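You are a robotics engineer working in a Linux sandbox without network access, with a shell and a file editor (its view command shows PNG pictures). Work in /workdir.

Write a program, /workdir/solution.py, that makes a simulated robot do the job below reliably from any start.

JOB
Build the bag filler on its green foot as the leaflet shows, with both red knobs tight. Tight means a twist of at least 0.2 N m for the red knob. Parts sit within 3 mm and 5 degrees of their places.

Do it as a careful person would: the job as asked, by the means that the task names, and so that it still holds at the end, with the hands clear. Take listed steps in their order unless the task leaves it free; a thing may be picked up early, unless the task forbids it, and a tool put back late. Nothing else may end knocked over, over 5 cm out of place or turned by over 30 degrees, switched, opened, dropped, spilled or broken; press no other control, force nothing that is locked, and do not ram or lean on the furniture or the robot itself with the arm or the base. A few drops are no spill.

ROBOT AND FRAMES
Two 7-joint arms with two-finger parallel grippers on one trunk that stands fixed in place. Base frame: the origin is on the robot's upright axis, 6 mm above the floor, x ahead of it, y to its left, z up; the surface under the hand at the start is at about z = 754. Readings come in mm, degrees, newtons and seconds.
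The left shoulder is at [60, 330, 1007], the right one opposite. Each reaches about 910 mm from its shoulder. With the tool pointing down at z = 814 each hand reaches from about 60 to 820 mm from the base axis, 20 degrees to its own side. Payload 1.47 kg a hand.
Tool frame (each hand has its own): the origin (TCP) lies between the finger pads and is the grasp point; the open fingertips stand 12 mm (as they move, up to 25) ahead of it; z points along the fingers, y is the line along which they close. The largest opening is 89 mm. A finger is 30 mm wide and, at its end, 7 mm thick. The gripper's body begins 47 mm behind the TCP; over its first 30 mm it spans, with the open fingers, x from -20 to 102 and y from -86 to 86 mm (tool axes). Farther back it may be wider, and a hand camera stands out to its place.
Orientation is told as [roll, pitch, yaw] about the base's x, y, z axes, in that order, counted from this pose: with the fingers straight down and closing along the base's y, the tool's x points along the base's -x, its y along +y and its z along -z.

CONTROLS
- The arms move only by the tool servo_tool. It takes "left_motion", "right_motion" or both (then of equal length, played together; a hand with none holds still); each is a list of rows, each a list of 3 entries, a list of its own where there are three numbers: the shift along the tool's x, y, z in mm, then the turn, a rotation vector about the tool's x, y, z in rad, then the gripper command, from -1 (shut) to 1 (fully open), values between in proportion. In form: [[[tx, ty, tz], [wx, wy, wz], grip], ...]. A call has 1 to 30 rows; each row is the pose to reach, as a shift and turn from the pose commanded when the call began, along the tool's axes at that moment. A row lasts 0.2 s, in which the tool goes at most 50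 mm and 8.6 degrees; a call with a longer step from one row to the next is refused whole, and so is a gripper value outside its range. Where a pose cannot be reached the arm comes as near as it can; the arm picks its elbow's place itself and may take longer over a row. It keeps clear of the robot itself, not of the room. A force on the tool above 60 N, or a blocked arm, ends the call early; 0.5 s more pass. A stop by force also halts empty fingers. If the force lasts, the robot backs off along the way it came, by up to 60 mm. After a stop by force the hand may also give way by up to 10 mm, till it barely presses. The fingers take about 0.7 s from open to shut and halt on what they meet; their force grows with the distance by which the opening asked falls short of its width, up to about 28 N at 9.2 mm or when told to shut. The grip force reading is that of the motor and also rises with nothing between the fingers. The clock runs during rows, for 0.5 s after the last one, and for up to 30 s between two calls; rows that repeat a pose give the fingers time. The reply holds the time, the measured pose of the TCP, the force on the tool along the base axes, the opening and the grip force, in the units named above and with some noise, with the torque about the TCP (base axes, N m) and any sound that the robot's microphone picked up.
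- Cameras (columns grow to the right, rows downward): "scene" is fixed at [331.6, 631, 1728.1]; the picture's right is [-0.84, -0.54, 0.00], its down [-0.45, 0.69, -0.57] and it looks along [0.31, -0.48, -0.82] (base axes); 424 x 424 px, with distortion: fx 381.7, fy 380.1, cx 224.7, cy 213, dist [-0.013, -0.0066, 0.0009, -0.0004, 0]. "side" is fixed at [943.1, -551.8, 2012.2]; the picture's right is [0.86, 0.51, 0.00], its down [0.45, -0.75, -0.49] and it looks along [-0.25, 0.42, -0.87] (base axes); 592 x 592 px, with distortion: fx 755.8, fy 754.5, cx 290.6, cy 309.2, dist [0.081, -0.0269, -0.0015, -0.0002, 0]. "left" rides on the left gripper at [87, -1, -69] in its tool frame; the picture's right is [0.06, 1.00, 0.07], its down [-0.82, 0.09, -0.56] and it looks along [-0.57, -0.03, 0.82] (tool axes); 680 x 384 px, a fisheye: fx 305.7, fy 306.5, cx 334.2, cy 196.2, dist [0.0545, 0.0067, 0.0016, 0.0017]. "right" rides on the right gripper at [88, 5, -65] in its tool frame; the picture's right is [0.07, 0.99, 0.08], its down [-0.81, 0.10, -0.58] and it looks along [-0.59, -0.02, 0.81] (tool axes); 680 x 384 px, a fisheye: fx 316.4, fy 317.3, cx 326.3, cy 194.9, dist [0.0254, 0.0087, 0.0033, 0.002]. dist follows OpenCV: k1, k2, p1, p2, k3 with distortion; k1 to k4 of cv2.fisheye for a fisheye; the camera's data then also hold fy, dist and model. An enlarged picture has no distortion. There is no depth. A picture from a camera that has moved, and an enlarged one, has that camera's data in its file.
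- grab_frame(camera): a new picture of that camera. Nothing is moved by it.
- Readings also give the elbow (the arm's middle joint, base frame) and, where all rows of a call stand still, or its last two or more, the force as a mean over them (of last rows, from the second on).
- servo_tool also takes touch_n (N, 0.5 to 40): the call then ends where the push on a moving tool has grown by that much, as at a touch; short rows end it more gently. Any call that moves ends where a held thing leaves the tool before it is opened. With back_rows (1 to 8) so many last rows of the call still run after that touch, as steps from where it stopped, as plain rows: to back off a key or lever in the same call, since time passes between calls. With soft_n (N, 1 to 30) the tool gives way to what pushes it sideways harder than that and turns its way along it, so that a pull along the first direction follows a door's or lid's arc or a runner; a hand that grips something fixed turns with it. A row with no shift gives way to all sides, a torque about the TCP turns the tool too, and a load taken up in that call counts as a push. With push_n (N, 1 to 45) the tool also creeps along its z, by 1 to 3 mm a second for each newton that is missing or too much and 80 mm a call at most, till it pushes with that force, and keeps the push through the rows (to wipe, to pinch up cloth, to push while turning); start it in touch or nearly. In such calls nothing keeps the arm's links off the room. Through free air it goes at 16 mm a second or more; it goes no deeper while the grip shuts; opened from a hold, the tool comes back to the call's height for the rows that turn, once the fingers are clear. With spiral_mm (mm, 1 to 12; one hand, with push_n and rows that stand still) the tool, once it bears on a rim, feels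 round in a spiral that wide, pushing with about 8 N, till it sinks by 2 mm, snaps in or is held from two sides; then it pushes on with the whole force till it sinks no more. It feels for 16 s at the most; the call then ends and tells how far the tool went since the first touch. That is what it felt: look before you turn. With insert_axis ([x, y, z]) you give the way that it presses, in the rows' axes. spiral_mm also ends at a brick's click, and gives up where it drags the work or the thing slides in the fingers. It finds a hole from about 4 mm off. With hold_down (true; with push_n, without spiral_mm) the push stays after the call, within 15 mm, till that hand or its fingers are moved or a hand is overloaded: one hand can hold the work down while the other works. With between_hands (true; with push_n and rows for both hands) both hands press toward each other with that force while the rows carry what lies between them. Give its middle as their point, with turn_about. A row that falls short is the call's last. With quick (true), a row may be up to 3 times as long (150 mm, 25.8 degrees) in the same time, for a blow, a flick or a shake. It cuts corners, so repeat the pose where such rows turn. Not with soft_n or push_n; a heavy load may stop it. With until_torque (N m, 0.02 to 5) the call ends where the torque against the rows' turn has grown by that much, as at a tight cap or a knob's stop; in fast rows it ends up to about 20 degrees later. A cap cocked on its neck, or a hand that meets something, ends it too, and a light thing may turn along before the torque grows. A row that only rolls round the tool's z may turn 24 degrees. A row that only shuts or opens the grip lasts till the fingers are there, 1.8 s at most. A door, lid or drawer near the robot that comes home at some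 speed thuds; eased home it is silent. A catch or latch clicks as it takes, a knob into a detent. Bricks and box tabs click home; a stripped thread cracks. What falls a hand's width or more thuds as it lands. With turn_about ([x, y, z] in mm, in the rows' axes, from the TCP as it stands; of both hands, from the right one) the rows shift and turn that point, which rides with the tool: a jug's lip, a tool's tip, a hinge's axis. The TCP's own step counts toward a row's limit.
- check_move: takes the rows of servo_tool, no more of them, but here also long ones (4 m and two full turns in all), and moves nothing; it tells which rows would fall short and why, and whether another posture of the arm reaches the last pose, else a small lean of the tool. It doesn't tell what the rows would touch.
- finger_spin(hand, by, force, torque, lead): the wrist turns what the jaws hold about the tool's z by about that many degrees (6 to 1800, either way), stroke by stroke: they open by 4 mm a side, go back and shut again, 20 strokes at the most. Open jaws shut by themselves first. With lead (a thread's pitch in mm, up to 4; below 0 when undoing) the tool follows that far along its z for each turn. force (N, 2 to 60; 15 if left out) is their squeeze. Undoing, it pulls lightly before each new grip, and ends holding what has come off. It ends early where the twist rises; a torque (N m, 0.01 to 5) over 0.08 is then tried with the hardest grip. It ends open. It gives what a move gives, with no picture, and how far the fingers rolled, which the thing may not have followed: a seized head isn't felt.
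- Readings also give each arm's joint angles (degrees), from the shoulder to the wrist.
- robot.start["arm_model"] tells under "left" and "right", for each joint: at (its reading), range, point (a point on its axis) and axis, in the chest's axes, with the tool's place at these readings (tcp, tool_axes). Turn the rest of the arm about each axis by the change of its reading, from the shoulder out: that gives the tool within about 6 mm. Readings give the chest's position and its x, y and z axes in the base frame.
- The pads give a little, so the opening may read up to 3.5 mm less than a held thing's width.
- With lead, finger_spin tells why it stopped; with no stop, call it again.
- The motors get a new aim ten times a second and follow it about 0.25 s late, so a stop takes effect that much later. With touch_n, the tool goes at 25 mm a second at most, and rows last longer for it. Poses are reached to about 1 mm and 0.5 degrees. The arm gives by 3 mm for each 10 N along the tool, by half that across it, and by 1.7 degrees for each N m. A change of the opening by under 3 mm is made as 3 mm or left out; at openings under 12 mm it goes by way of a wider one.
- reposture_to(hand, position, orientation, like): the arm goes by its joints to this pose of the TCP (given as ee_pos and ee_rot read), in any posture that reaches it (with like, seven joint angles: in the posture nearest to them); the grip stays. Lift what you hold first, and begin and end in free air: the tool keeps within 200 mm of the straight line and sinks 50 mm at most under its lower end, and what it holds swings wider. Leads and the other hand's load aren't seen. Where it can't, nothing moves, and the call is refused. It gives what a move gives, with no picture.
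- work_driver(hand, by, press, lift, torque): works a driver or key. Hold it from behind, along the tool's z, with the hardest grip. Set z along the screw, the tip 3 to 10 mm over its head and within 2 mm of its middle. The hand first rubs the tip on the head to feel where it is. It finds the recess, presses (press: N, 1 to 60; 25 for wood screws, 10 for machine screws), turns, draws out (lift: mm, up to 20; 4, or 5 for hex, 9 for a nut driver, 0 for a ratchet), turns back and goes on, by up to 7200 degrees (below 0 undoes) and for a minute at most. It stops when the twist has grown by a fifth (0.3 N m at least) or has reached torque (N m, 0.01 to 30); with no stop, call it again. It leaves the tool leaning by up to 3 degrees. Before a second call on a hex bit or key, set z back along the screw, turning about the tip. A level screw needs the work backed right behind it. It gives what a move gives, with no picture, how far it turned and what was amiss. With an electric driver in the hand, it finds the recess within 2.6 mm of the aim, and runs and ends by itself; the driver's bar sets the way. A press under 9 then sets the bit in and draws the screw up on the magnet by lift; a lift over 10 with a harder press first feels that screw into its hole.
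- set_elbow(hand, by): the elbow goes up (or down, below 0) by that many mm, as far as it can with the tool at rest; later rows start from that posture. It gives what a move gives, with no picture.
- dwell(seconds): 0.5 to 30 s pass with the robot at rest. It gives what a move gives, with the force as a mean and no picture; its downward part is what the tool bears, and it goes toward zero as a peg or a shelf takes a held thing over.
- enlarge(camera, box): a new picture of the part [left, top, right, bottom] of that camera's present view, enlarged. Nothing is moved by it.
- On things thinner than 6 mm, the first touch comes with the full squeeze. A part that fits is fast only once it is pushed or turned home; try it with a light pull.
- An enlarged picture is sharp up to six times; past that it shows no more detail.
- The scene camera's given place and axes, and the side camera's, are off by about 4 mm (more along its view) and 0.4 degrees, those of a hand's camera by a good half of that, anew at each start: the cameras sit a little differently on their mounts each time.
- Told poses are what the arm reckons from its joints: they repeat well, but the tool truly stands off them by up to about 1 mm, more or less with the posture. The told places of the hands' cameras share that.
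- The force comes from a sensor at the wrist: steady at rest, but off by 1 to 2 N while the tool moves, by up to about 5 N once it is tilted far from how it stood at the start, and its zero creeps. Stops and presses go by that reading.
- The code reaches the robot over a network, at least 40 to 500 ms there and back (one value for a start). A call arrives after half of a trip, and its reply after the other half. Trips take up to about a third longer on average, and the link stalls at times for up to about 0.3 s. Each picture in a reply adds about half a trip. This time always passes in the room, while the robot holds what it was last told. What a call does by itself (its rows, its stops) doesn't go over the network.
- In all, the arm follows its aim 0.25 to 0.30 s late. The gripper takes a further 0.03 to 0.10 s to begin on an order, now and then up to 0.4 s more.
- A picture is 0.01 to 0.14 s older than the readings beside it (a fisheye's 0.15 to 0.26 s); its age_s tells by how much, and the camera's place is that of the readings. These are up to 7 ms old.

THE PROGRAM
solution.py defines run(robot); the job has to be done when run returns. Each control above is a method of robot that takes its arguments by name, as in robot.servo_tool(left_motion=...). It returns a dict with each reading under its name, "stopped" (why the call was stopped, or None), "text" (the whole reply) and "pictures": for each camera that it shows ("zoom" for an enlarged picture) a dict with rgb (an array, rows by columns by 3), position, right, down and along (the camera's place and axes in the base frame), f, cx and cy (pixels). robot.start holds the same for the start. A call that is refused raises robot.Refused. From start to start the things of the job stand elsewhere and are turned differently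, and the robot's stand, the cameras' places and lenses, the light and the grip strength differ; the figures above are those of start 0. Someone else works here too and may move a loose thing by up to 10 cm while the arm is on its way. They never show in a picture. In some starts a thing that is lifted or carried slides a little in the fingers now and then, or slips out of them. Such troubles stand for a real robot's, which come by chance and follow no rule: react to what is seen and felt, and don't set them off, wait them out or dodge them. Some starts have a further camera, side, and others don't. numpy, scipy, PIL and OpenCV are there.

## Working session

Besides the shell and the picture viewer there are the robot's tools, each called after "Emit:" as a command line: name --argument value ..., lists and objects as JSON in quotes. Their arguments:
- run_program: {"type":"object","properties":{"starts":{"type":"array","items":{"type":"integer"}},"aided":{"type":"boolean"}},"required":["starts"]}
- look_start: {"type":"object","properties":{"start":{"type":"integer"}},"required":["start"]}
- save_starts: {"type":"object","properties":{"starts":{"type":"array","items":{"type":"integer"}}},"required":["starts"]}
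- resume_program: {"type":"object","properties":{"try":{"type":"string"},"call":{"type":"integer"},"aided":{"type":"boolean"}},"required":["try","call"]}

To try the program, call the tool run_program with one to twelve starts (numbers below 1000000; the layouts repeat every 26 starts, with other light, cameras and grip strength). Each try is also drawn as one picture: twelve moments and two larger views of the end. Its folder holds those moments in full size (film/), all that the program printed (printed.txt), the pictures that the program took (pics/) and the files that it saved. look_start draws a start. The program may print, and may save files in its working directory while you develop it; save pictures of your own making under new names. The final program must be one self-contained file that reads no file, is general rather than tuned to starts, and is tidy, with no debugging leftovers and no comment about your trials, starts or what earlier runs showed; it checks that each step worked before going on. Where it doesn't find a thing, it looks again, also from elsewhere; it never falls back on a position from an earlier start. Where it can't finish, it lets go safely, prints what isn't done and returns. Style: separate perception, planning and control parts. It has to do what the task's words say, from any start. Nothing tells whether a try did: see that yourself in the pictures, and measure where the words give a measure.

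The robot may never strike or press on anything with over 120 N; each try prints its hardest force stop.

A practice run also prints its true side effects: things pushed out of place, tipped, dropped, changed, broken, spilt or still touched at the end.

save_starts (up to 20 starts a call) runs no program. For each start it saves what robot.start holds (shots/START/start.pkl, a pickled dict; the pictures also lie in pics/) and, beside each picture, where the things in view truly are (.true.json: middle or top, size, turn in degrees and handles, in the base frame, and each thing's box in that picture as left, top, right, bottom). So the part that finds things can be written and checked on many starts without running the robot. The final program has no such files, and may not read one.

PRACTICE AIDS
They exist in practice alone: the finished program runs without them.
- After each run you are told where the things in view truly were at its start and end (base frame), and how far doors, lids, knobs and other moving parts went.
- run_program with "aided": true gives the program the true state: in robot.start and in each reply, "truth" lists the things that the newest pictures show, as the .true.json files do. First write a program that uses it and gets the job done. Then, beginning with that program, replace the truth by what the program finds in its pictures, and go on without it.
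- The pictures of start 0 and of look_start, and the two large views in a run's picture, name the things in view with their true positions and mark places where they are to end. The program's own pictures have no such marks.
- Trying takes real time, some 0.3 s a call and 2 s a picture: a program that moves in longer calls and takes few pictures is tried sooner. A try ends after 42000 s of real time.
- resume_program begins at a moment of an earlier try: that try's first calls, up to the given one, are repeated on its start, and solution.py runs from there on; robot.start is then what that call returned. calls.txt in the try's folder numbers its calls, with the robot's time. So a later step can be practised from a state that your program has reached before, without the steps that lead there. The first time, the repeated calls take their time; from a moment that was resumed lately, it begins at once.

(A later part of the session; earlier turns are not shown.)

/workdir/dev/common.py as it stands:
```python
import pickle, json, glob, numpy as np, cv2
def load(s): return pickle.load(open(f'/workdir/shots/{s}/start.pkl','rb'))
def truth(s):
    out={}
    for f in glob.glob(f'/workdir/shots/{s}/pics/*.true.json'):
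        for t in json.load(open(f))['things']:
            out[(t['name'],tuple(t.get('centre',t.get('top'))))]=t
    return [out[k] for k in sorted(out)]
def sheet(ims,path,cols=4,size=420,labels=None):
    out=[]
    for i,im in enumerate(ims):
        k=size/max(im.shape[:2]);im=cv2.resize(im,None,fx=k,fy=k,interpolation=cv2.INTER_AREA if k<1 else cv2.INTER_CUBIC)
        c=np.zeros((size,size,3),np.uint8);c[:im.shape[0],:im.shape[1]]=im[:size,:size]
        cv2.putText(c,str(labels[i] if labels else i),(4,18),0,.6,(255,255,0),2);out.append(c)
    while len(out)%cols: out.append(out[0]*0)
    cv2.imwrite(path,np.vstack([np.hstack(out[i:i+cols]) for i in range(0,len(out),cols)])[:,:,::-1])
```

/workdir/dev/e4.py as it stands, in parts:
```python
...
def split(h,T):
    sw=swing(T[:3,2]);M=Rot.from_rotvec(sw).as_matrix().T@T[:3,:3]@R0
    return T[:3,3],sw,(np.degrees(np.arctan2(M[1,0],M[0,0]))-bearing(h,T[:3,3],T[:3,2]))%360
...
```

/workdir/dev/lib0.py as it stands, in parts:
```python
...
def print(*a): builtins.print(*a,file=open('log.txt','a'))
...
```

Emit:
run_program --starts '[5234,5235,5236,5237,5238,5239]'

```text
start 5234: the program ran to its end; ended at 955 s after 327 calls; force stops 0; side effects: none; picture: runs/047_start5234/film.png
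truly, at the start (base frame, mm): green filler foot middle [720.0, 108.0, 774.0], turned -42.0 degrees; square leg middle [610.0, 326.0, 833.0], turned 111.0 degrees; square leg middle [640.0, 263.0, 833.0], turned -67.0 degrees; white bag cup middle [783.0, -337.0, 781.0], turned -3.0 degrees; green bridge plate middle [639.0, -172.0, 779.0], turned 78.0 degrees; orange hopper middle [739.0, -166.0, 812.0], turned -128.0 degrees; red knob middle [546.0, 320.0, 786.0], turned 167.0 degrees; red knob middle [580.0, 258.0, 786.0], turned 89.0 degrees; leg block middle [602.0, 284.0, 766.0], turned -65.0 degrees
truly, at the end (base frame, mm): green filler foot middle [578.0, 89.0, 774.0], turned 13.0 degrees; square leg middle [656.0, 106.0, 839.0], turned 101.0 degrees; square leg middle [500.0, 71.0, 839.0], turned -79.0 degrees; white bag cup middle [578.0, 89.0, 817.0], turned 98.0 degrees; green bridge plate middle [578.0, 89.0, 898.0], turned -167.0 degrees; orange hopper middle [578.0, 89.0, 916.0], turned -101.0 degrees; red knob middle [500.0, 71.0, 913.0], turned -88.0 degrees; red knob middle [656.0, 106.0, 913.0], turned 129.0 degrees; white counting dish middle [479.0, -554.0, 772.0], turned -98.0 degrees
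truly, parts that move: carton flap turns from 0 (shut) to 80 (open) degrees: -0.1 at the start, -0.1 to -0.1 on the way, -0.1 at the end; kitchen scale tare button slides from 0 (shut) to 2 (open) mm: -0 at the start, -0 to -0 on the way, -0 at the end
The bag filler is built and both knobs are tight.

start 5235: the program ran to its end; ended at 1080 s after 429 calls; force stops 0; side effects: none; picture: runs/047_start5235/film.png
truly, at the start (base frame, mm): green filler foot middle [663.0, 85.0, 772.0], turned -15.0 degrees; square leg middle [534.0, 289.0, 828.0], turned -70.0 degrees; square leg middle [556.0, 223.0, 828.0], turned -157.0 degrees; white bag cup middle [625.0, -248.0, 809.0], turned -45.0 degrees; green bridge plate middle [532.0, -172.0, 775.0], turned -124.0 degrees; orange hopper middle [661.0, -133.0, 811.0], turned 71.0 degrees; red knob middle [498.0, 251.0, 782.0], turned -161.0 degrees; red knob middle [507.0, 186.0, 782.0], turned -26.0 degrees; leg block middle [521.0, 248.0, 762.0], turned -71.0 degrees; hopper board middle [612.0, -177.0, 775.0], turned -95.0 degrees
truly, at the end (base frame, mm): green filler foot middle [581.0, 73.0, 770.0], turned 7.0 degrees; square leg middle [502.0, 64.0, 834.0], turned -85.0 degrees; square leg middle [661.0, 83.0, 834.0], turned -175.0 degrees; white bag cup middle [581.0, 73.0, 813.0], turned 12.0 degrees; green bridge plate middle [582.0, 74.0, 894.0], turned 7.0 degrees; orange hopper middle [582.0, 73.0, 912.0], turned 58.0 degrees; red knob middle [661.0, 83.0, 909.0], turned 57.0 degrees; red knob middle [502.0, 64.0, 909.0], turned 21.0 degrees; white counting dish middle [419.0, -528.0, 768.0], turned -71.0 degrees; bag filler leaflet middle [665.0, 542.0, 884.0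], turned -81.0 degrees
truly, parts that move: carton flap turns from 0 (shut) to 80 (open) degrees: -0.2 at the start, -0.2 to -0.1 on the way, -0.1 at the end; kitchen scale tare button slides from 0 (shut) to 2 (open) mm: -0 at the start, -0 to -0 on the way, -0 at the end; right goods cupboard door turns from 0 (shut) to 100 (open) degrees: 0 at the start, 0 to 0 on the way, 0 at the end
Trouble: the leg slipped out of the fingers
Trouble: the plate slipped out of the fingers
The bag filler is built and both knobs are tight.

start 5236: the simulator could not run this start; take another

start 5237: the program ran to its end; ended at 1207 s after 407 calls; force stops 0; side effects: none; picture: runs/047_start5237/film.png
truly, at the start (base frame, mm): green filler foot middle [714.0, -115.0, 778.0], turned 31.0 degrees; square leg middle [741.0, 129.0, 837.0], turned 97.0 degrees; square leg middle [749.0, 60.0, 837.0], turned -168.0 degrees; white bag cup middle [734.0, -440.0, 817.0], turned 55.0 degrees; green bridge plate middle [585.0, -332.0, 783.0], turned -103.0 degrees; orange hopper middle [762.0, -316.0, 816.0], turned 47.0 degrees; red knob middle [699.0, 140.0, 790.0], turned -87.0 degrees; red knob middle [685.0, 51.0, 790.0], turned 69.0 degrees; leg block middle [720.0, 92.0, 770.0], turned -83.0 degrees; hopper board middle [653.0, -347.0, 783.0], turned -103.0 degrees
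truly, at the end (base frame, mm): green filler foot middle [489.0, -60.0, 778.0], turned -20.0 degrees; square leg middle [564.0, -87.0, 843.0], turned 69.0 degrees; square leg middle [414.0, -33.0, 843.0], turned 159.0 degrees; white bag cup middle [490.0, -60.0, 821.0], turned 81.0 degrees; green bridge plate middle [490.0, -60.0, 902.0], turned -20.0 degrees; orange hopper middle [489.0, -61.0, 920.0], turned 69.0 degrees; red knob middle [564.0, -87.0, 917.0], turned 58.0 degrees; red knob middle [415.0, -33.0, 917.0], turned -120.0 degrees; white counting dish middle [345.0, -664.0, 776.0], turned -113.0 degrees
truly, parts that move: carton flap turns from 0 (shut) to 80 (open) degrees: -0.1 at the start, -0.1 to -0.1 on the way, -0.1 at the end
The bag filler is built and both knobs are tight.

start 5238: the program ran to its end; ended at 1011 s after 397 calls; force stops 0; side effects: none; picture: runs/047_start5238/film.png
truly, at the start (base frame, mm): green filler foot middle [590.0, -101.0, 780.0], turned -28.0 degrees; square leg middle [597.0, 138.0, 839.0], turned 76.0 degrees; square leg middle [583.0, 70.0, 839.0], turned 78.0 degrees; white bag cup middle [627.0, -446.0, 819.0], turned -77.0 degrees; green bridge plate middle [467.0, -403.0, 785.0], turned 104.0 degrees; orange hopper middle [598.0, -333.0, 821.0], turned 16.0 degrees; red knob middle [539.0, 172.0, 792.0], turned -92.0 degrees; red knob middle [517.0, 82.0, 792.0], turned 53.0 degrees; leg block middle [566.0, 109.0, 772.0], turned -102.0 degrees; hopper board middle [555.0, -382.0, 785.0], turned -88.0 degrees; bag filler leaflet middle [854.0, 304.0, 895.0], turned -102.0 degrees
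truly, at the end (base frame, mm): green filler foot middle [484.0, -64.0, 780.0], turned -20.0 degrees; square leg middle [560.0, -91.0, 845.0], turned 69.0 degrees; square leg middle [409.0, -36.0, 845.0], turned 69.0 degrees; white bag cup middle [484.0, -63.0, 823.0], turned -38.0 degrees; green bridge plate middle [484.0, -64.0, 904.0], turned 160.0 degrees; orange hopper middle [482.0, -64.0, 922.0], turned 54.0 degrees; red knob middle [409.0, -36.0, 919.0], turned 132.0 degrees; red knob middle [560.0, -91.0, 919.0], turned 165.0 degrees; white counting dish middle [251.0, -634.0, 778.0], turned -63.0 degrees; kitchen scale tare button middle [423.0, -754.0, 781.0], slid to -0.0 (shut 0.0, open 2.0); hopper board middle [555.0, -382.0, 785.0], turned -88.0 degrees
truly, parts that move: carton flap turns from 0 (shut) to 80 (open) degrees: -0.1 at the start, -0.1 to -0.1 on the way, -0.1 at the end; kitchen scale tare button slides from 0 (shut) to 2 (open) mm: -0 at the start, -0 to -0 on the way, -0 at the end
The bag filler is built and both knobs are tight.

start 5239: the program ran to its end; ended at 851 s after 321 calls; force stops 0; side effects: none; picture: runs/047_start5239/film.png
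truly, at the start (base frame, mm): green filler foot middle [557.0, 5.0, 771.0], turned -29.0 degrees; square leg middle [556.0, 259.0, 830.0], turned 77.0 degrees; square leg middle [541.0, 191.0, 830.0], turned 77.0 degrees; white bag cup middle [664.0, -298.0, 810.0], turned 90.0 degrees; green bridge plate middle [473.0, -261.0, 776.0], turned 103.0 degrees; orange hopper middle [587.0, -177.0, 812.0], turned -89.0 degrees; red knob middle [491.0, 253.0, 783.0], turned 12.0 degrees; red knob middle [499.0, 208.0, 783.0], turned -94.0 degrees; leg block middle [524.0, 230.0, 763.0], turned -103.0 degrees; hopper board middle [555.0, -234.0, 776.0], turned -77.0 degrees
truly, at the end (base frame, mm): green filler foot middle [539.0, 16.0, 771.0], turned -29.0 degrees; square leg middle [469.0, 55.0, 836.0], turned 59.0 degrees; square leg middle [609.0, -23.0, 836.0], turned 60.0 degrees; white bag cup middle [539.0, 16.0, 814.0], turned 105.0 degrees; green bridge plate middle [539.0, 15.0, 895.0], turned 151.0 degrees; orange hopper middle [539.0, 15.0, 913.0], turned -78.0 degrees; red knob middle [469.0, 55.0, 910.0], turned 58.0 degrees; red knob middle [609.0, -23.0, 910.0], turned 93.0 degrees; white counting dish middle [344.0, -630.0, 769.0], turned -141.0 degrees; kitchen scale tare button middle [475.0, -637.0, 772.0], slid to -0.0 (shut 0.0, open 2.0); kitchen scale middle [575.0, -616.0, 762.0], turned -110.0 degrees
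truly, parts that move: carton flap turns from 0 (shut) to 80 (open) degrees: -0.1 at the start, -0.1 to -0.1 on the way, -0.1 at the end; kitchen scale tare button slides from 0 (shut) to 2 (open) mm: -0 at the start, -0 to -0 on the way, -0 at the end
Trouble: the foot did not slide freely
The bag filler is built and both knobs are tight.
```

```bash
cd /workdir; md5sum solution.py dev/final_v7.py; ls runs | tail -7; ls runs/047_start5236 2>/dev/null
```

```text
b083bf27cef30dd4444cc875b60de8ad  solution.py
b083bf27cef30dd4444cc875b60de8ad  dev/final_v7.py
045_start5229
046_start5229
047_start5234
047_start5235
047_start5237
047_start5238
047_start5239
```

Emit:
run_program --starts '[5240,5241,5242,5243,5244,5245]'

```text
start 5240: the program ran to its end; ended at 988 s after 371 calls; force stops 0; side effects: none; picture: runs/048_start5240/film.png
truly, at the start (base frame, mm): green filler foot middle [607.0, -51.0, 788.0], turned -8.0 degrees; square leg middle [543.0, 210.0, 847.0], turned 129.0 degrees; square leg middle [585.0, 154.0, 847.0], turned -138.0 degrees; white bag cup middle [627.0, -354.0, 827.0], turned 18.0 degrees; green bridge plate middle [503.0, -241.0, 793.0], turned -109.0 degrees; orange hopper middle [699.0, -253.0, 818.0], turned -69.0 degrees; red knob middle [511.0, 163.0, 800.0], turned -61.0 degrees; red knob middle [529.0, 120.0, 800.0], turned -121.0 degrees; leg block middle [544.0, 167.0, 780.0], turned -53.0 degrees; hopper board middle [569.0, -264.0, 793.0], turned -109.0 degrees
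truly, at the end (base frame, mm): green filler foot middle [519.0, -23.0, 788.0], turned -12.0 degrees; square leg middle [597.0, -40.0, 853.0], turned 78.0 degrees; square leg middle [440.0, -6.0, 853.0], turned 166.0 degrees; white bag cup middle [519.0, -23.0, 831.0], turned 51.0 degrees; green bridge plate middle [518.0, -23.0, 912.0], turned 168.0 degrees; orange hopper middle [517.0, -23.0, 930.0], turned -37.0 degrees; red knob middle [440.0, -6.0, 927.0], turned 164.0 degrees; red knob middle [597.0, -40.0, 927.0], turned -13.0 degrees; white counting dish middle [340.0, -692.0, 786.0], turned -136.0 degrees; kitchen scale tare button middle [455.0, -668.0, 789.0], slid to -0.0 (shut 0.0, open 2.0); kitchen scale middle [548.0, -626.0, 779.0], turned -98.0 degrees
truly, parts that move: carton flap turns from 0 (shut) to 80 (open) degrees: -0.1 at the start, -0.1 to -0.1 on the way, -0.1 at the end; kitchen scale tare button slides from 0 (shut) to 2 (open) mm: -0 at the start, -0 to -0 on the way, -0 at the end
Trouble: the foot did not slide freely
Trouble: the knob has moved
The bag filler is built and both knobs are tight.

start 5241: the program ran to its end; ended at 860 s after 299 calls; force stops 0; side effects: none; picture: runs/048_start5241/film.png
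truly, at the start (base frame, mm): green filler foot middle [662.0, 52.0, 783.0], turned -22.0 degrees; square leg middle [597.0, 274.0, 841.0], turned 6.0 degrees; square leg middle [602.0, 204.0, 841.0], turned -87.0 degrees; white bag cup middle [776.0, -245.0, 822.0], turned -69.0 degrees; green bridge plate middle [704.0, -209.0, 787.0], turned -115.0 degrees; orange hopper middle [866.0, -141.0, 821.0], turned 180.0 degrees; red knob middle [550.0, 251.0, 795.0], turned 5.0 degrees; red knob middle [549.0, 188.0, 795.0], turned -49.0 degrees; leg block middle [574.0, 237.0, 774.0], turned -86.0 degrees
truly, at the end (base frame, mm): green filler foot middle [571.0, 63.0, 783.0], turned -7.0 degrees; square leg middle [491.0, 72.0, 847.0], turned -9.0 degrees; square leg middle [650.0, 53.0, 847.0], turned -98.0 degrees; white bag cup middle [572.0, 63.0, 826.0], turned -20.0 degrees; green bridge plate middle [572.0, 62.0, 906.0], turned 173.0 degrees; orange hopper middle [572.0, 62.0, 925.0], turned -157.0 degrees; red knob middle [491.0, 72.0, 922.0], turned 55.0 degrees; red knob middle [650.0, 53.0, 922.0], turned 22.0 degrees; amber tab packet middle [449.0, 742.0, 774.0], turned 114.0 degrees; clear tab packet middle [475.0, 776.0, 797.0], turned -75.0 degrees; bag filler leaflet middle [709.0, 509.0, 897.0], turned -75.0 degrees; clear five-packet tub middle [497.0, 764.0, 779.0], turned -66.0 degrees; clear tab packet middle [499.0, 765.0, 774.0], turned -66.0 degrees
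truly, parts that move: carton flap turns from 0 (shut) to 80 (open) degrees: -0.1 at the start, -0.1 to -0.1 on the way, -0.1 at the end; kitchen scale tare button slides from 0 (shut) to 2 (open) mm: -0 at the start, -0 to -0 on the way, -0 at the end
The bag filler is built and both knobs are tight.

start 5242: the program ran to its end; ended at 1048 s after 427 calls; force stops 0; side effects: none; picture: runs/048_start5242/film.png
truly, at the start (base frame, mm): green filler foot middle [563.0, -135.0, 774.0], turned 173.0 degrees; square leg middle [596.0, 43.0, 832.0], turned 38.0 degrees; square leg middle [541.0, 0.0, 832.0], turned 33.0 degrees; white bag cup middle [657.0, -449.0, 813.0], turned -73.0 degrees; green bridge plate middle [537.0, -354.0, 778.0], turned 50.0 degrees; orange hopper middle [690.0, -253.0, 786.0], turned -83.0 degrees; red knob middle [546.0, 89.0, 786.0], turned 178.0 degrees; red knob middle [510.0, 32.0, 786.0], turned 161.0 degrees; leg block middle [553.0, 41.0, 765.0], turned -141.0 degrees; hopper board middle [609.0, -397.0, 778.0], turned -115.0 degrees; bag filler leaflet middle [806.0, 275.0, 888.0], turned -98.0 degrees; carton flap middle [810.0, -142.0, 757.0], turned to -0.1 degrees (shut 0.0, open 80.0)
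truly, at the end (base frame, mm): green filler foot middle [432.0, -155.0, 774.0], turned -162.0 degrees; square leg middle [508.0, -129.0, 838.0], turned 17.0 degrees; square leg middle [356.0, -179.0, 838.0], turned 17.0 degrees; white bag cup middle [433.0, -155.0, 817.0], turned 6.0 degrees; green bridge plate middle [432.0, -155.0, 897.0], turned 18.0 degrees; orange hopper middle [433.0, -155.0, 916.0], turned -59.0 degrees; red knob middle [508.0, -129.0, 913.0], turned -15.0 degrees; red knob middle [355.0, -179.0, 913.0], turned -84.0 degrees; kitchen scale tare button middle [448.0, -695.0, 774.0], slid to -0.0 (shut 0.0, open 2.0); white counting dish middle [309.0, -734.0, 771.0], turned -126.0 degrees; hopper board middle [609.0, -397.0, 778.0], turned -115.0 degrees
truly, parts that move: carton flap turns from 0 (shut) to 80 (open) degrees: -0.1 at the start, -0.1 to -0.1 on the way, -0.1 at the end; kitchen scale tare button slides from 0 (shut) to 2 (open) mm: -0 at the start, -0 to -0 on the way, -0 at the end; right goods cupboard door turns from 0 (shut) to 100 (open) degrees: 0 at the start, 0 to 0 on the way, 0 at the end
Trouble: the foot did not slide freely
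Trouble: the foot did not slide freely
Trouble: the foot did not slide freely
The bag filler is built and both knobs are tight.

start 5243: the program ran to its end; ended at 865 s after 314 calls; force stops 0; side effects: none; picture: runs/048_start5243/film.png
truly, at the start (base frame, mm): green filler foot middle [678.0, 7.0, 782.0], turned 22.0 degrees; square leg middle [655.0, 178.0, 840.0], turned 75.0 degrees; square leg middle [637.0, 110.0, 840.0], turned 78.0 degrees; white bag cup middle [701.0, -367.0, 821.0], turned 172.0 degrees; green bridge plate middle [635.0, -197.0, 785.0], turned -64.0 degrees; orange hopper middle [762.0, -285.0, 820.0], turned -22.0 degrees; red knob middle [588.0, 193.0, 794.0], turned 37.0 degrees; red knob middle [597.0, 109.0, 794.0], turned -2.0 degrees; leg block middle [622.0, 150.0, 774.0], turned -105.0 degrees; bag filler leaflet middle [818.0, 394.0, 896.0], turned -93.0 degrees
truly, at the end (base frame, mm): green filler foot middle [533.0, -21.0, 782.0], turned 12.0 degrees; square leg middle [455.0, -38.0, 846.0], turned 101.0 degrees; square leg middle [611.0, -4.0, 846.0], turned 11.0 degrees; white bag cup middle [533.0, -20.0, 825.0], turned -132.0 degrees; green bridge plate middle [533.0, -22.0, 906.0], turned -168.0 degrees; orange hopper middle [533.0, -22.0, 924.0], turned 10.0 degrees; red knob middle [611.0, -4.0, 921.0], turned 92.0 degrees; red knob middle [455.0, -38.0, 921.0], turned 58.0 degrees; white counting dish middle [392.0, -702.0, 780.0], turned -137.0 degrees; kitchen scale tare button middle [539.0, -692.0, 783.0], slid to -0.0 (shut 0.0, open 2.0)
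truly, parts that move: kitchen scale tare button slides from 0 (shut) to 2 (open) mm: -0 at the start, -0 to -0 on the way, -0 at the end; carton flap turns from 0 (shut) to 80 (open) degrees: -0.1 at the start, -0.1 to -0.1 on the way, -0.1 at the end
The bag filler is built and both knobs are tight.

start 5244: the program ran to its end; ended at 846 s after 311 calls; force stops 0; side effects: none; picture: runs/048_start5244/film.png
truly, at the start (base frame, mm): green filler foot middle [682.0, -1.0, 772.0], turned -2.0 degrees; square leg middle [692.0, 229.0, 830.0], turned -29.0 degrees; square leg middle [661.0, 166.0, 830.0], turned 64.0 degrees; white bag cup middle [640.0, -326.0, 811.0], turned 67.0 degrees; green bridge plate middle [553.0, -238.0, 776.0], turned -86.0 degrees; orange hopper middle [763.0, -243.0, 802.0], turned -118.0 degrees; red knob middle [631.0, 253.0, 784.0], turned -61.0 degrees; red knob middle [599.0, 177.0, 784.0], turned -64.0 degrees; leg block middle [654.0, 209.0, 763.0], turned -116.0 degrees; hopper board middle [638.0, -251.0, 776.0], turned -104.0 degrees
truly, at the end (base frame, mm): green filler foot middle [551.0, 25.0, 772.0], turned -12.0 degrees; square leg middle [630.0, 8.0, 836.0], turned -13.0 degrees; square leg middle [473.0, 42.0, 836.0], turned 76.0 degrees; white bag cup middle [552.0, 25.0, 815.0], turned 99.0 degrees; green bridge plate middle [552.0, 25.0, 895.0], turned -12.0 degrees; orange hopper middle [552.0, 25.0, 914.0], turned -86.0 degrees; red knob middle [473.0, 42.0, 911.0], turned -17.0 degrees; red knob middle [630.0, 8.0, 911.0], turned 93.0 degrees; white counting dish middle [378.0, -604.0, 769.0], turned -105.0 degrees
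truly, parts that move: carton flap turns from 0 (shut) to 80 (open) degrees: -0.1 at the start, -0.1 to -0.1 on the way, -0.1 at the end; kitchen scale tare button slides from 0 (shut) to 2 (open) mm: -0 at the start, -0 to -0 on the way, -0 at the end
The bag filler is built and both knobs are tight.

start 5245: the program ran to its end; ended at 917 s after 310 calls; force stops 0; side effects: none; picture: runs/048_start5245/film.png
truly, at the start (base frame, mm): green filler foot middle [622.0, -3.0, 775.0], turned 31.0 degrees; square leg middle [549.0, 216.0, 833.0], turned 1.0 degrees; square leg middle [543.0, 146.0, 833.0], turned 85.0 degrees; white bag cup middle [701.0, -333.0, 814.0], turned -26.0 degrees; green bridge plate middle [575.0, -270.0, 779.0], turned 136.0 degrees; orange hopper middle [761.0, -160.0, 805.0], turned -20.0 degrees; red knob middle [504.0, 202.0, 787.0], turned -76.0 degrees; red knob middle [504.0, 127.0, 787.0], turned 78.0 degrees; leg block middle [521.0, 183.0, 766.0], turned -95.0 degrees; hopper board middle [653.0, -275.0, 779.0], turned -92.0 degrees; bag filler leaflet middle [705.0, 439.0, 889.0], turned -82.0 degrees
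truly, at the end (base frame, mm): green filler foot middle [559.0, -26.0, 775.0], turned 25.0 degrees; square leg middle [631.0, 8.0, 839.0], turned 24.0 degrees; square leg middle [486.0, -60.0, 839.0], turned 24.0 degrees; white bag cup middle [558.0, -26.0, 818.0], turned 50.0 degrees; green bridge plate middle [559.0, -27.0, 898.0], turned -155.0 degrees; orange hopper middle [559.0, -26.0, 917.0], turned 3.0 degrees; red knob middle [631.0, 8.0, 914.0], turned 129.0 degrees; red knob middle [486.0, -60.0, 914.0], turned -89.0 degrees; white counting dish middle [474.0, -619.0, 772.0], turned -101.0 degrees; amber tab packet middle [495.0, 702.0, 766.0], turned 105.0 degrees; clear tab packet middle [527.0, 730.0, 789.0], turned -85.0 degrees; clear five-packet tub middle [546.0, 715.0, 771.0], turned -75.0 degrees
truly, parts that move: carton flap turns from 0 (shut) to 80 (open) degrees: -0.1 at the start, -0.1 to -0.1 on the way, -0.1 at the end; kitchen scale tare button slides from 0 (shut) to 2 (open) mm: -0 at the start, -0 to -0 on the way, -0 at the end
The bag filler is built and both knobs are tight.
```

```bash
cd /workdir; ls runs/048_start5242/film | tr '\n' ' '; echo; sed -n 20,62p runs/048_start5242/calls.txt | awk '{printf "%s:%s:%s ",$1,$2,substr($4,1,5)}'; echo; grep -h -B6 'did not slide' runs/*/log.txt | grep touch_n.: | tail -8 | cut -c1-330; cd dev; python3 - <<'E'
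import glob,cv2
from common import sheet
ds=sorted(glob.glob('/workdir/runs/04[78]_*'))
print(cv2.imread(ds[0]+'/film.png').shape)
ims=[]
for d in ds:
    fs=sorted(glob.glob(d+'/pics/*.png'),key=lambda f:int(f.split('/')[-1].split('_')[0]))
    ims.append(cv2.imread(fs[-1])[:,:,::-1].copy())
sheet(ims,'z.jpg',6,250,[d[-4:] for d in ds])
E
```

```text
00_0s.png 01_51s.png 02_91s.png 03_115s.png 04_169s.png 05_217s.png 06_309s.png 07_385s.png 08_536s.png 09_716s.png 10_972s.png 11_1048s.png 
20:51.4:enlar 21:56.0:enlar 22:56.1:enlar 23:56.9:enlar 24:57.0:enlar 25:67.4:servo 26:69.0:servo 27:73.6:servo 28:73.7:enlar 29:78.3:servo 30:79.3:servo 31:79.4:enlar 32:82.8:servo 33:85.4:servo 34:85.5:enlar 35:87.8:servo 36:89.0:servo 37:90.0:servo 38:91.4:servo 39:93.9:servo 40:95.9:servo 41:97.5:servo 42:103.4:servo 43:104.8:servo 44:109.2:servo 45:109.2:grab_ 46:109.3:grab_ 47:111.4:servo 48:113.4:servo 49:113.4:grab_ 50:113.5:grab_ 51:114.8:enlar 52:114.9:enlar 53:115.3:enlar 54:115.4:enlar 55:115.7:enlar 56:115.8:enlar 57:119.5:servo 58:121.5:servo 59:121.5:enlar 60:121.6:enlar 61:131.3:servo 62:132.9:servo 
83s #38     . servo_ l 2 {'touch_n': 5} [617.7, 48.7, 805.9] [0.0, -0.2, 92.1] F [0.2, 0.2, -0.2] [-0.02, 0.03, 0.0] w 51.5 J [  4.  53. -63.]  
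89s #40     . servo_ l 30 {'touch_n': 25} [545.4, 5.7, 806.5] [-0.5, 0.1, 107.6] F [-7.3, -0.1, 3.1] [0.23, -0.18, 0.36] w 32.0 J [  6.  47. -42.] stopped in row 20 (left hand): the force on the tool changed by as much as was asked; the commanded pose now lies on the row's line, as far along as t 
88s #36     . servo_ r 3 {'touch_n': 5} [606.5, -160.8, 814.0] [-0.2, 0.3, -83.4] F [0.6, 0.4, 0.4] [-0.06, 0.1, 0.0] w 51.7 J [ -4.  48. -77.]  
89s #37     . servo_ r 2 {'touch_n': 5} [607.4, -160.5, 809.6] [-0.2, 0.3, -83.4] F [0.3, 0.4, 0.3] [-0.06, 0.05, 0.0] w 51.7 J [ -4.  47. -77.]  
95s #39     . servo_ r 30 {'touch_n': 25} [506.8, -116.5, 810.1] [-0.1, 0.0, -100.5] F [-4.9, 1.8, 0.1] [-0.02, -0.12, -0.23] w 31.9 J [ -3.  40. -52.] stopped in row 24 (right hand): the force on the tool changed by as much as was asked; the commanded pose now lies on the row's line, as far along as  
94s #36     . servo_ l 4 {'touch_n': 5} [617.8, 50.1, 808.7] [-0.2, -0.2, 91.8] F [-0.4, -0.3, -0.5] [0.04, -0.06, 0.0] w 51.5 J [  7.  53. -65.]  
96s #37     . servo_ l 2 {'touch_n': 5} [617.7, 50.1, 806.1] [-0.2, -0.2, 91.8] F [-0.3, -0.1, 0.0] [0.0, -0.05, 0.0] w 51.5 J [  7.  53. -65.]  
104s #39     . servo_ l 30 {'touch_n': 25} [506.4, -16.6, 806.8] [-0.3, -0.1, 111.4] F [-6.8, 0.6, 2.0] [0.17, -0.2, 0.04] w 31.9 J [  7.  46. -35.] stopped in row 30 (left hand): the force on the tool changed by as much as was asked; the commanded pose now lies on the row's line, as far along as t 
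(1000, 1280, 3)
```

View /workdir/dev/z.jpg

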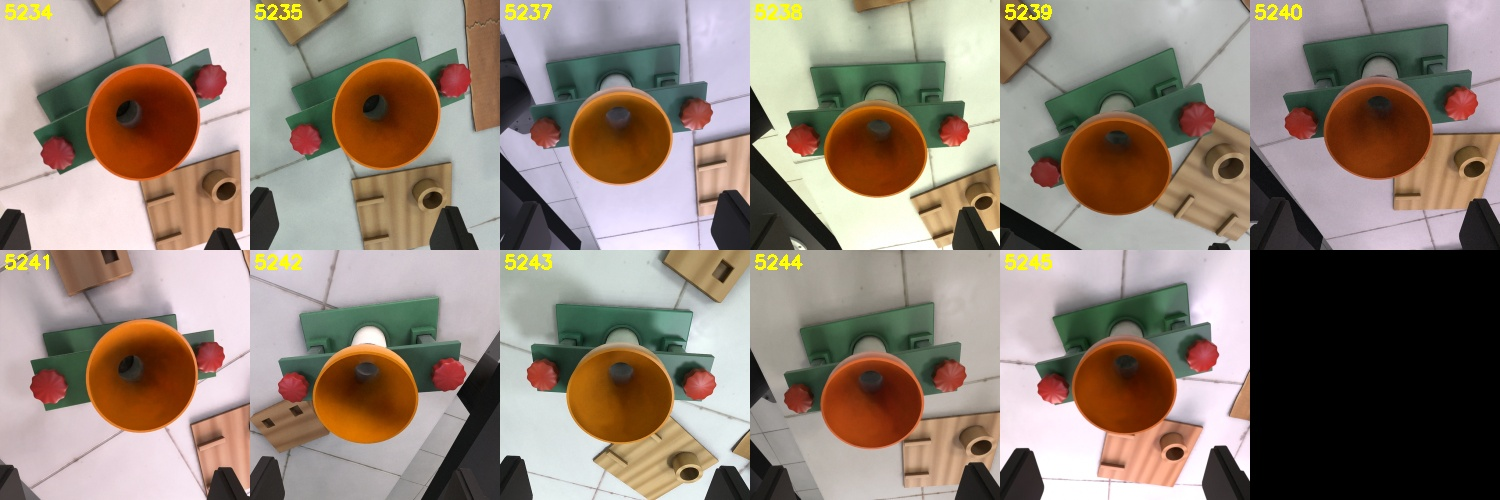

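View /workdir/runs/048_start5242/film.png

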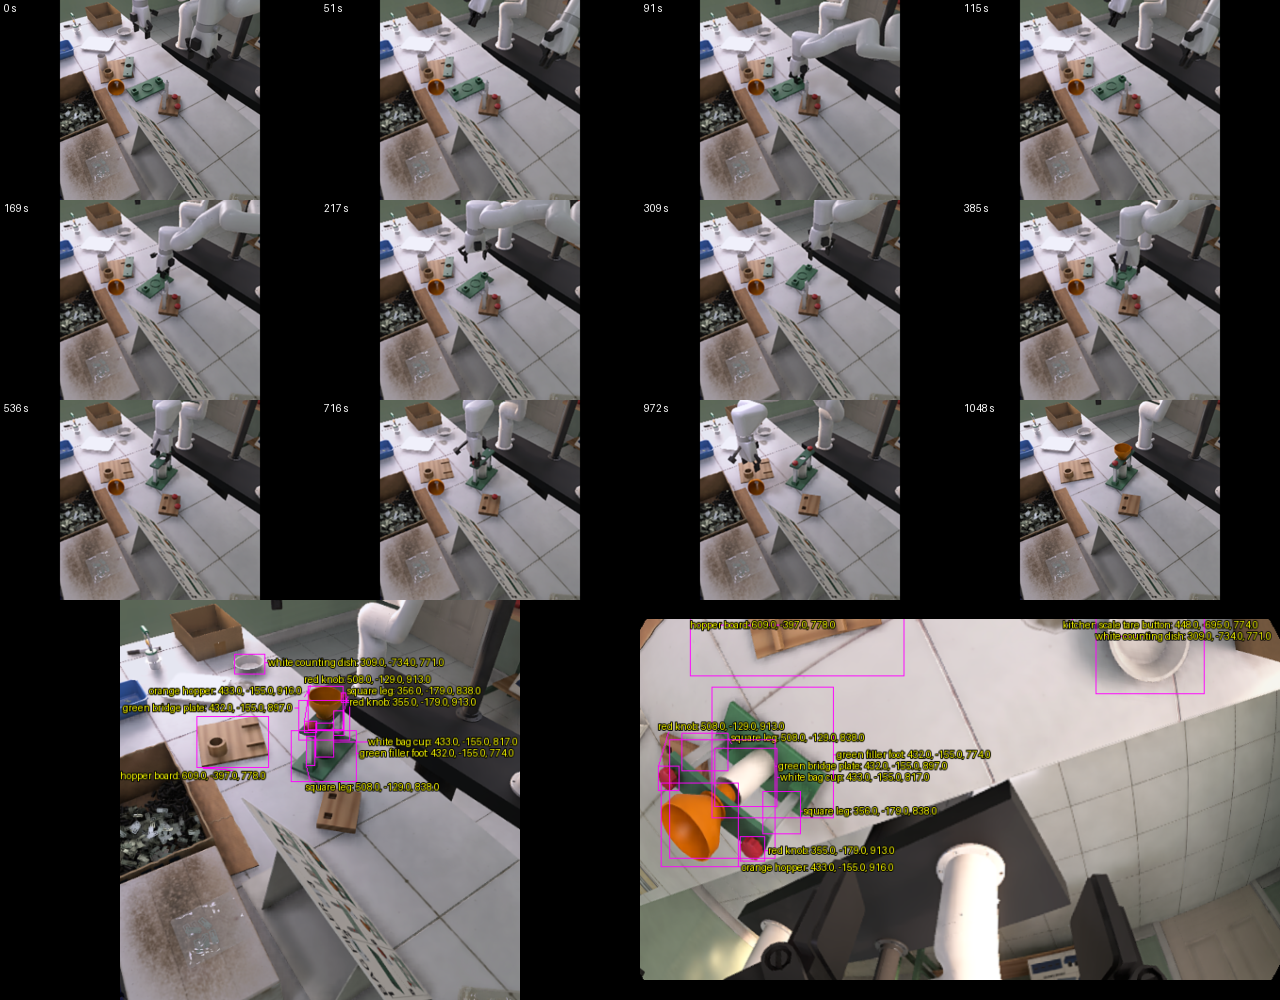

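```bash
cd /workdir; md5sum solution.py dev/final_v7.py runs/047_start5234/solution.py runs/048_start5245/solution.py; head -30 solution.py; grep -nEi 'open\(|pickle|imread|imwrite|truth|debug|todo|trial|earlier run|start [0-9]' solution.py; grep -n 'print(' solution.py; python3 -m pyflakes solution.py 2>&1 | head -5; python3 -c "import solution; print('imports ok')"
```

```text
b083bf27cef30dd4444cc875b60de8ad  solution.py
b083bf27cef30dd4444cc875b60de8ad  dev/final_v7.py
b083bf27cef30dd4444cc875b60de8ad  runs/047_start5234/solution.py
b083bf27cef30dd4444cc875b60de8ad  runs/048_start5245/solution.py
"""Builds the bag filler on its green foot: two legs, bag cup, bridge plate, two knobs, hopper.

Perception fits edge models of the parts to the camera pictures, planning chooses grasps and
ways that the arms reach without touching anything, and control carries them out and checks
each step. Lengths are in mm, angles in degrees; a pose is a 4 x 4 matrix in the base frame.
"""
import contextlib
import copy
import functools
import itertools
from collections import Counter, namedtuple

import cv2
import numpy as np
from numpy.linalg import inv, norm
from scipy.spatial.transform import Rotation

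# =============================================================================================
# Geometry
# =============================================================================================

UP = np.array([0.0, 0.0, 1.0])


def unit(v):
    return v / np.maximum(norm(v, axis=-1, keepdims=True), 1e-9)


def pose(position=(0, 0, 0), rotation=np.eye(3)):
    result = np.eye(4)
1489:        def in_the_open(stance):
1498:        first, last = in_the_open(start), in_the_open(end)
2098:                print(f"Trouble: {trouble}")
2117:                print(f"Trouble: {trouble}")
2134:                print(f"Trouble in clearing the hands: {trouble}")
2141:    print("Not done: " + ", ".join(undone) if undone else "The bag filler is built and both knobs are tight.")
python3.13: No module named pyflakes
imports ok
```

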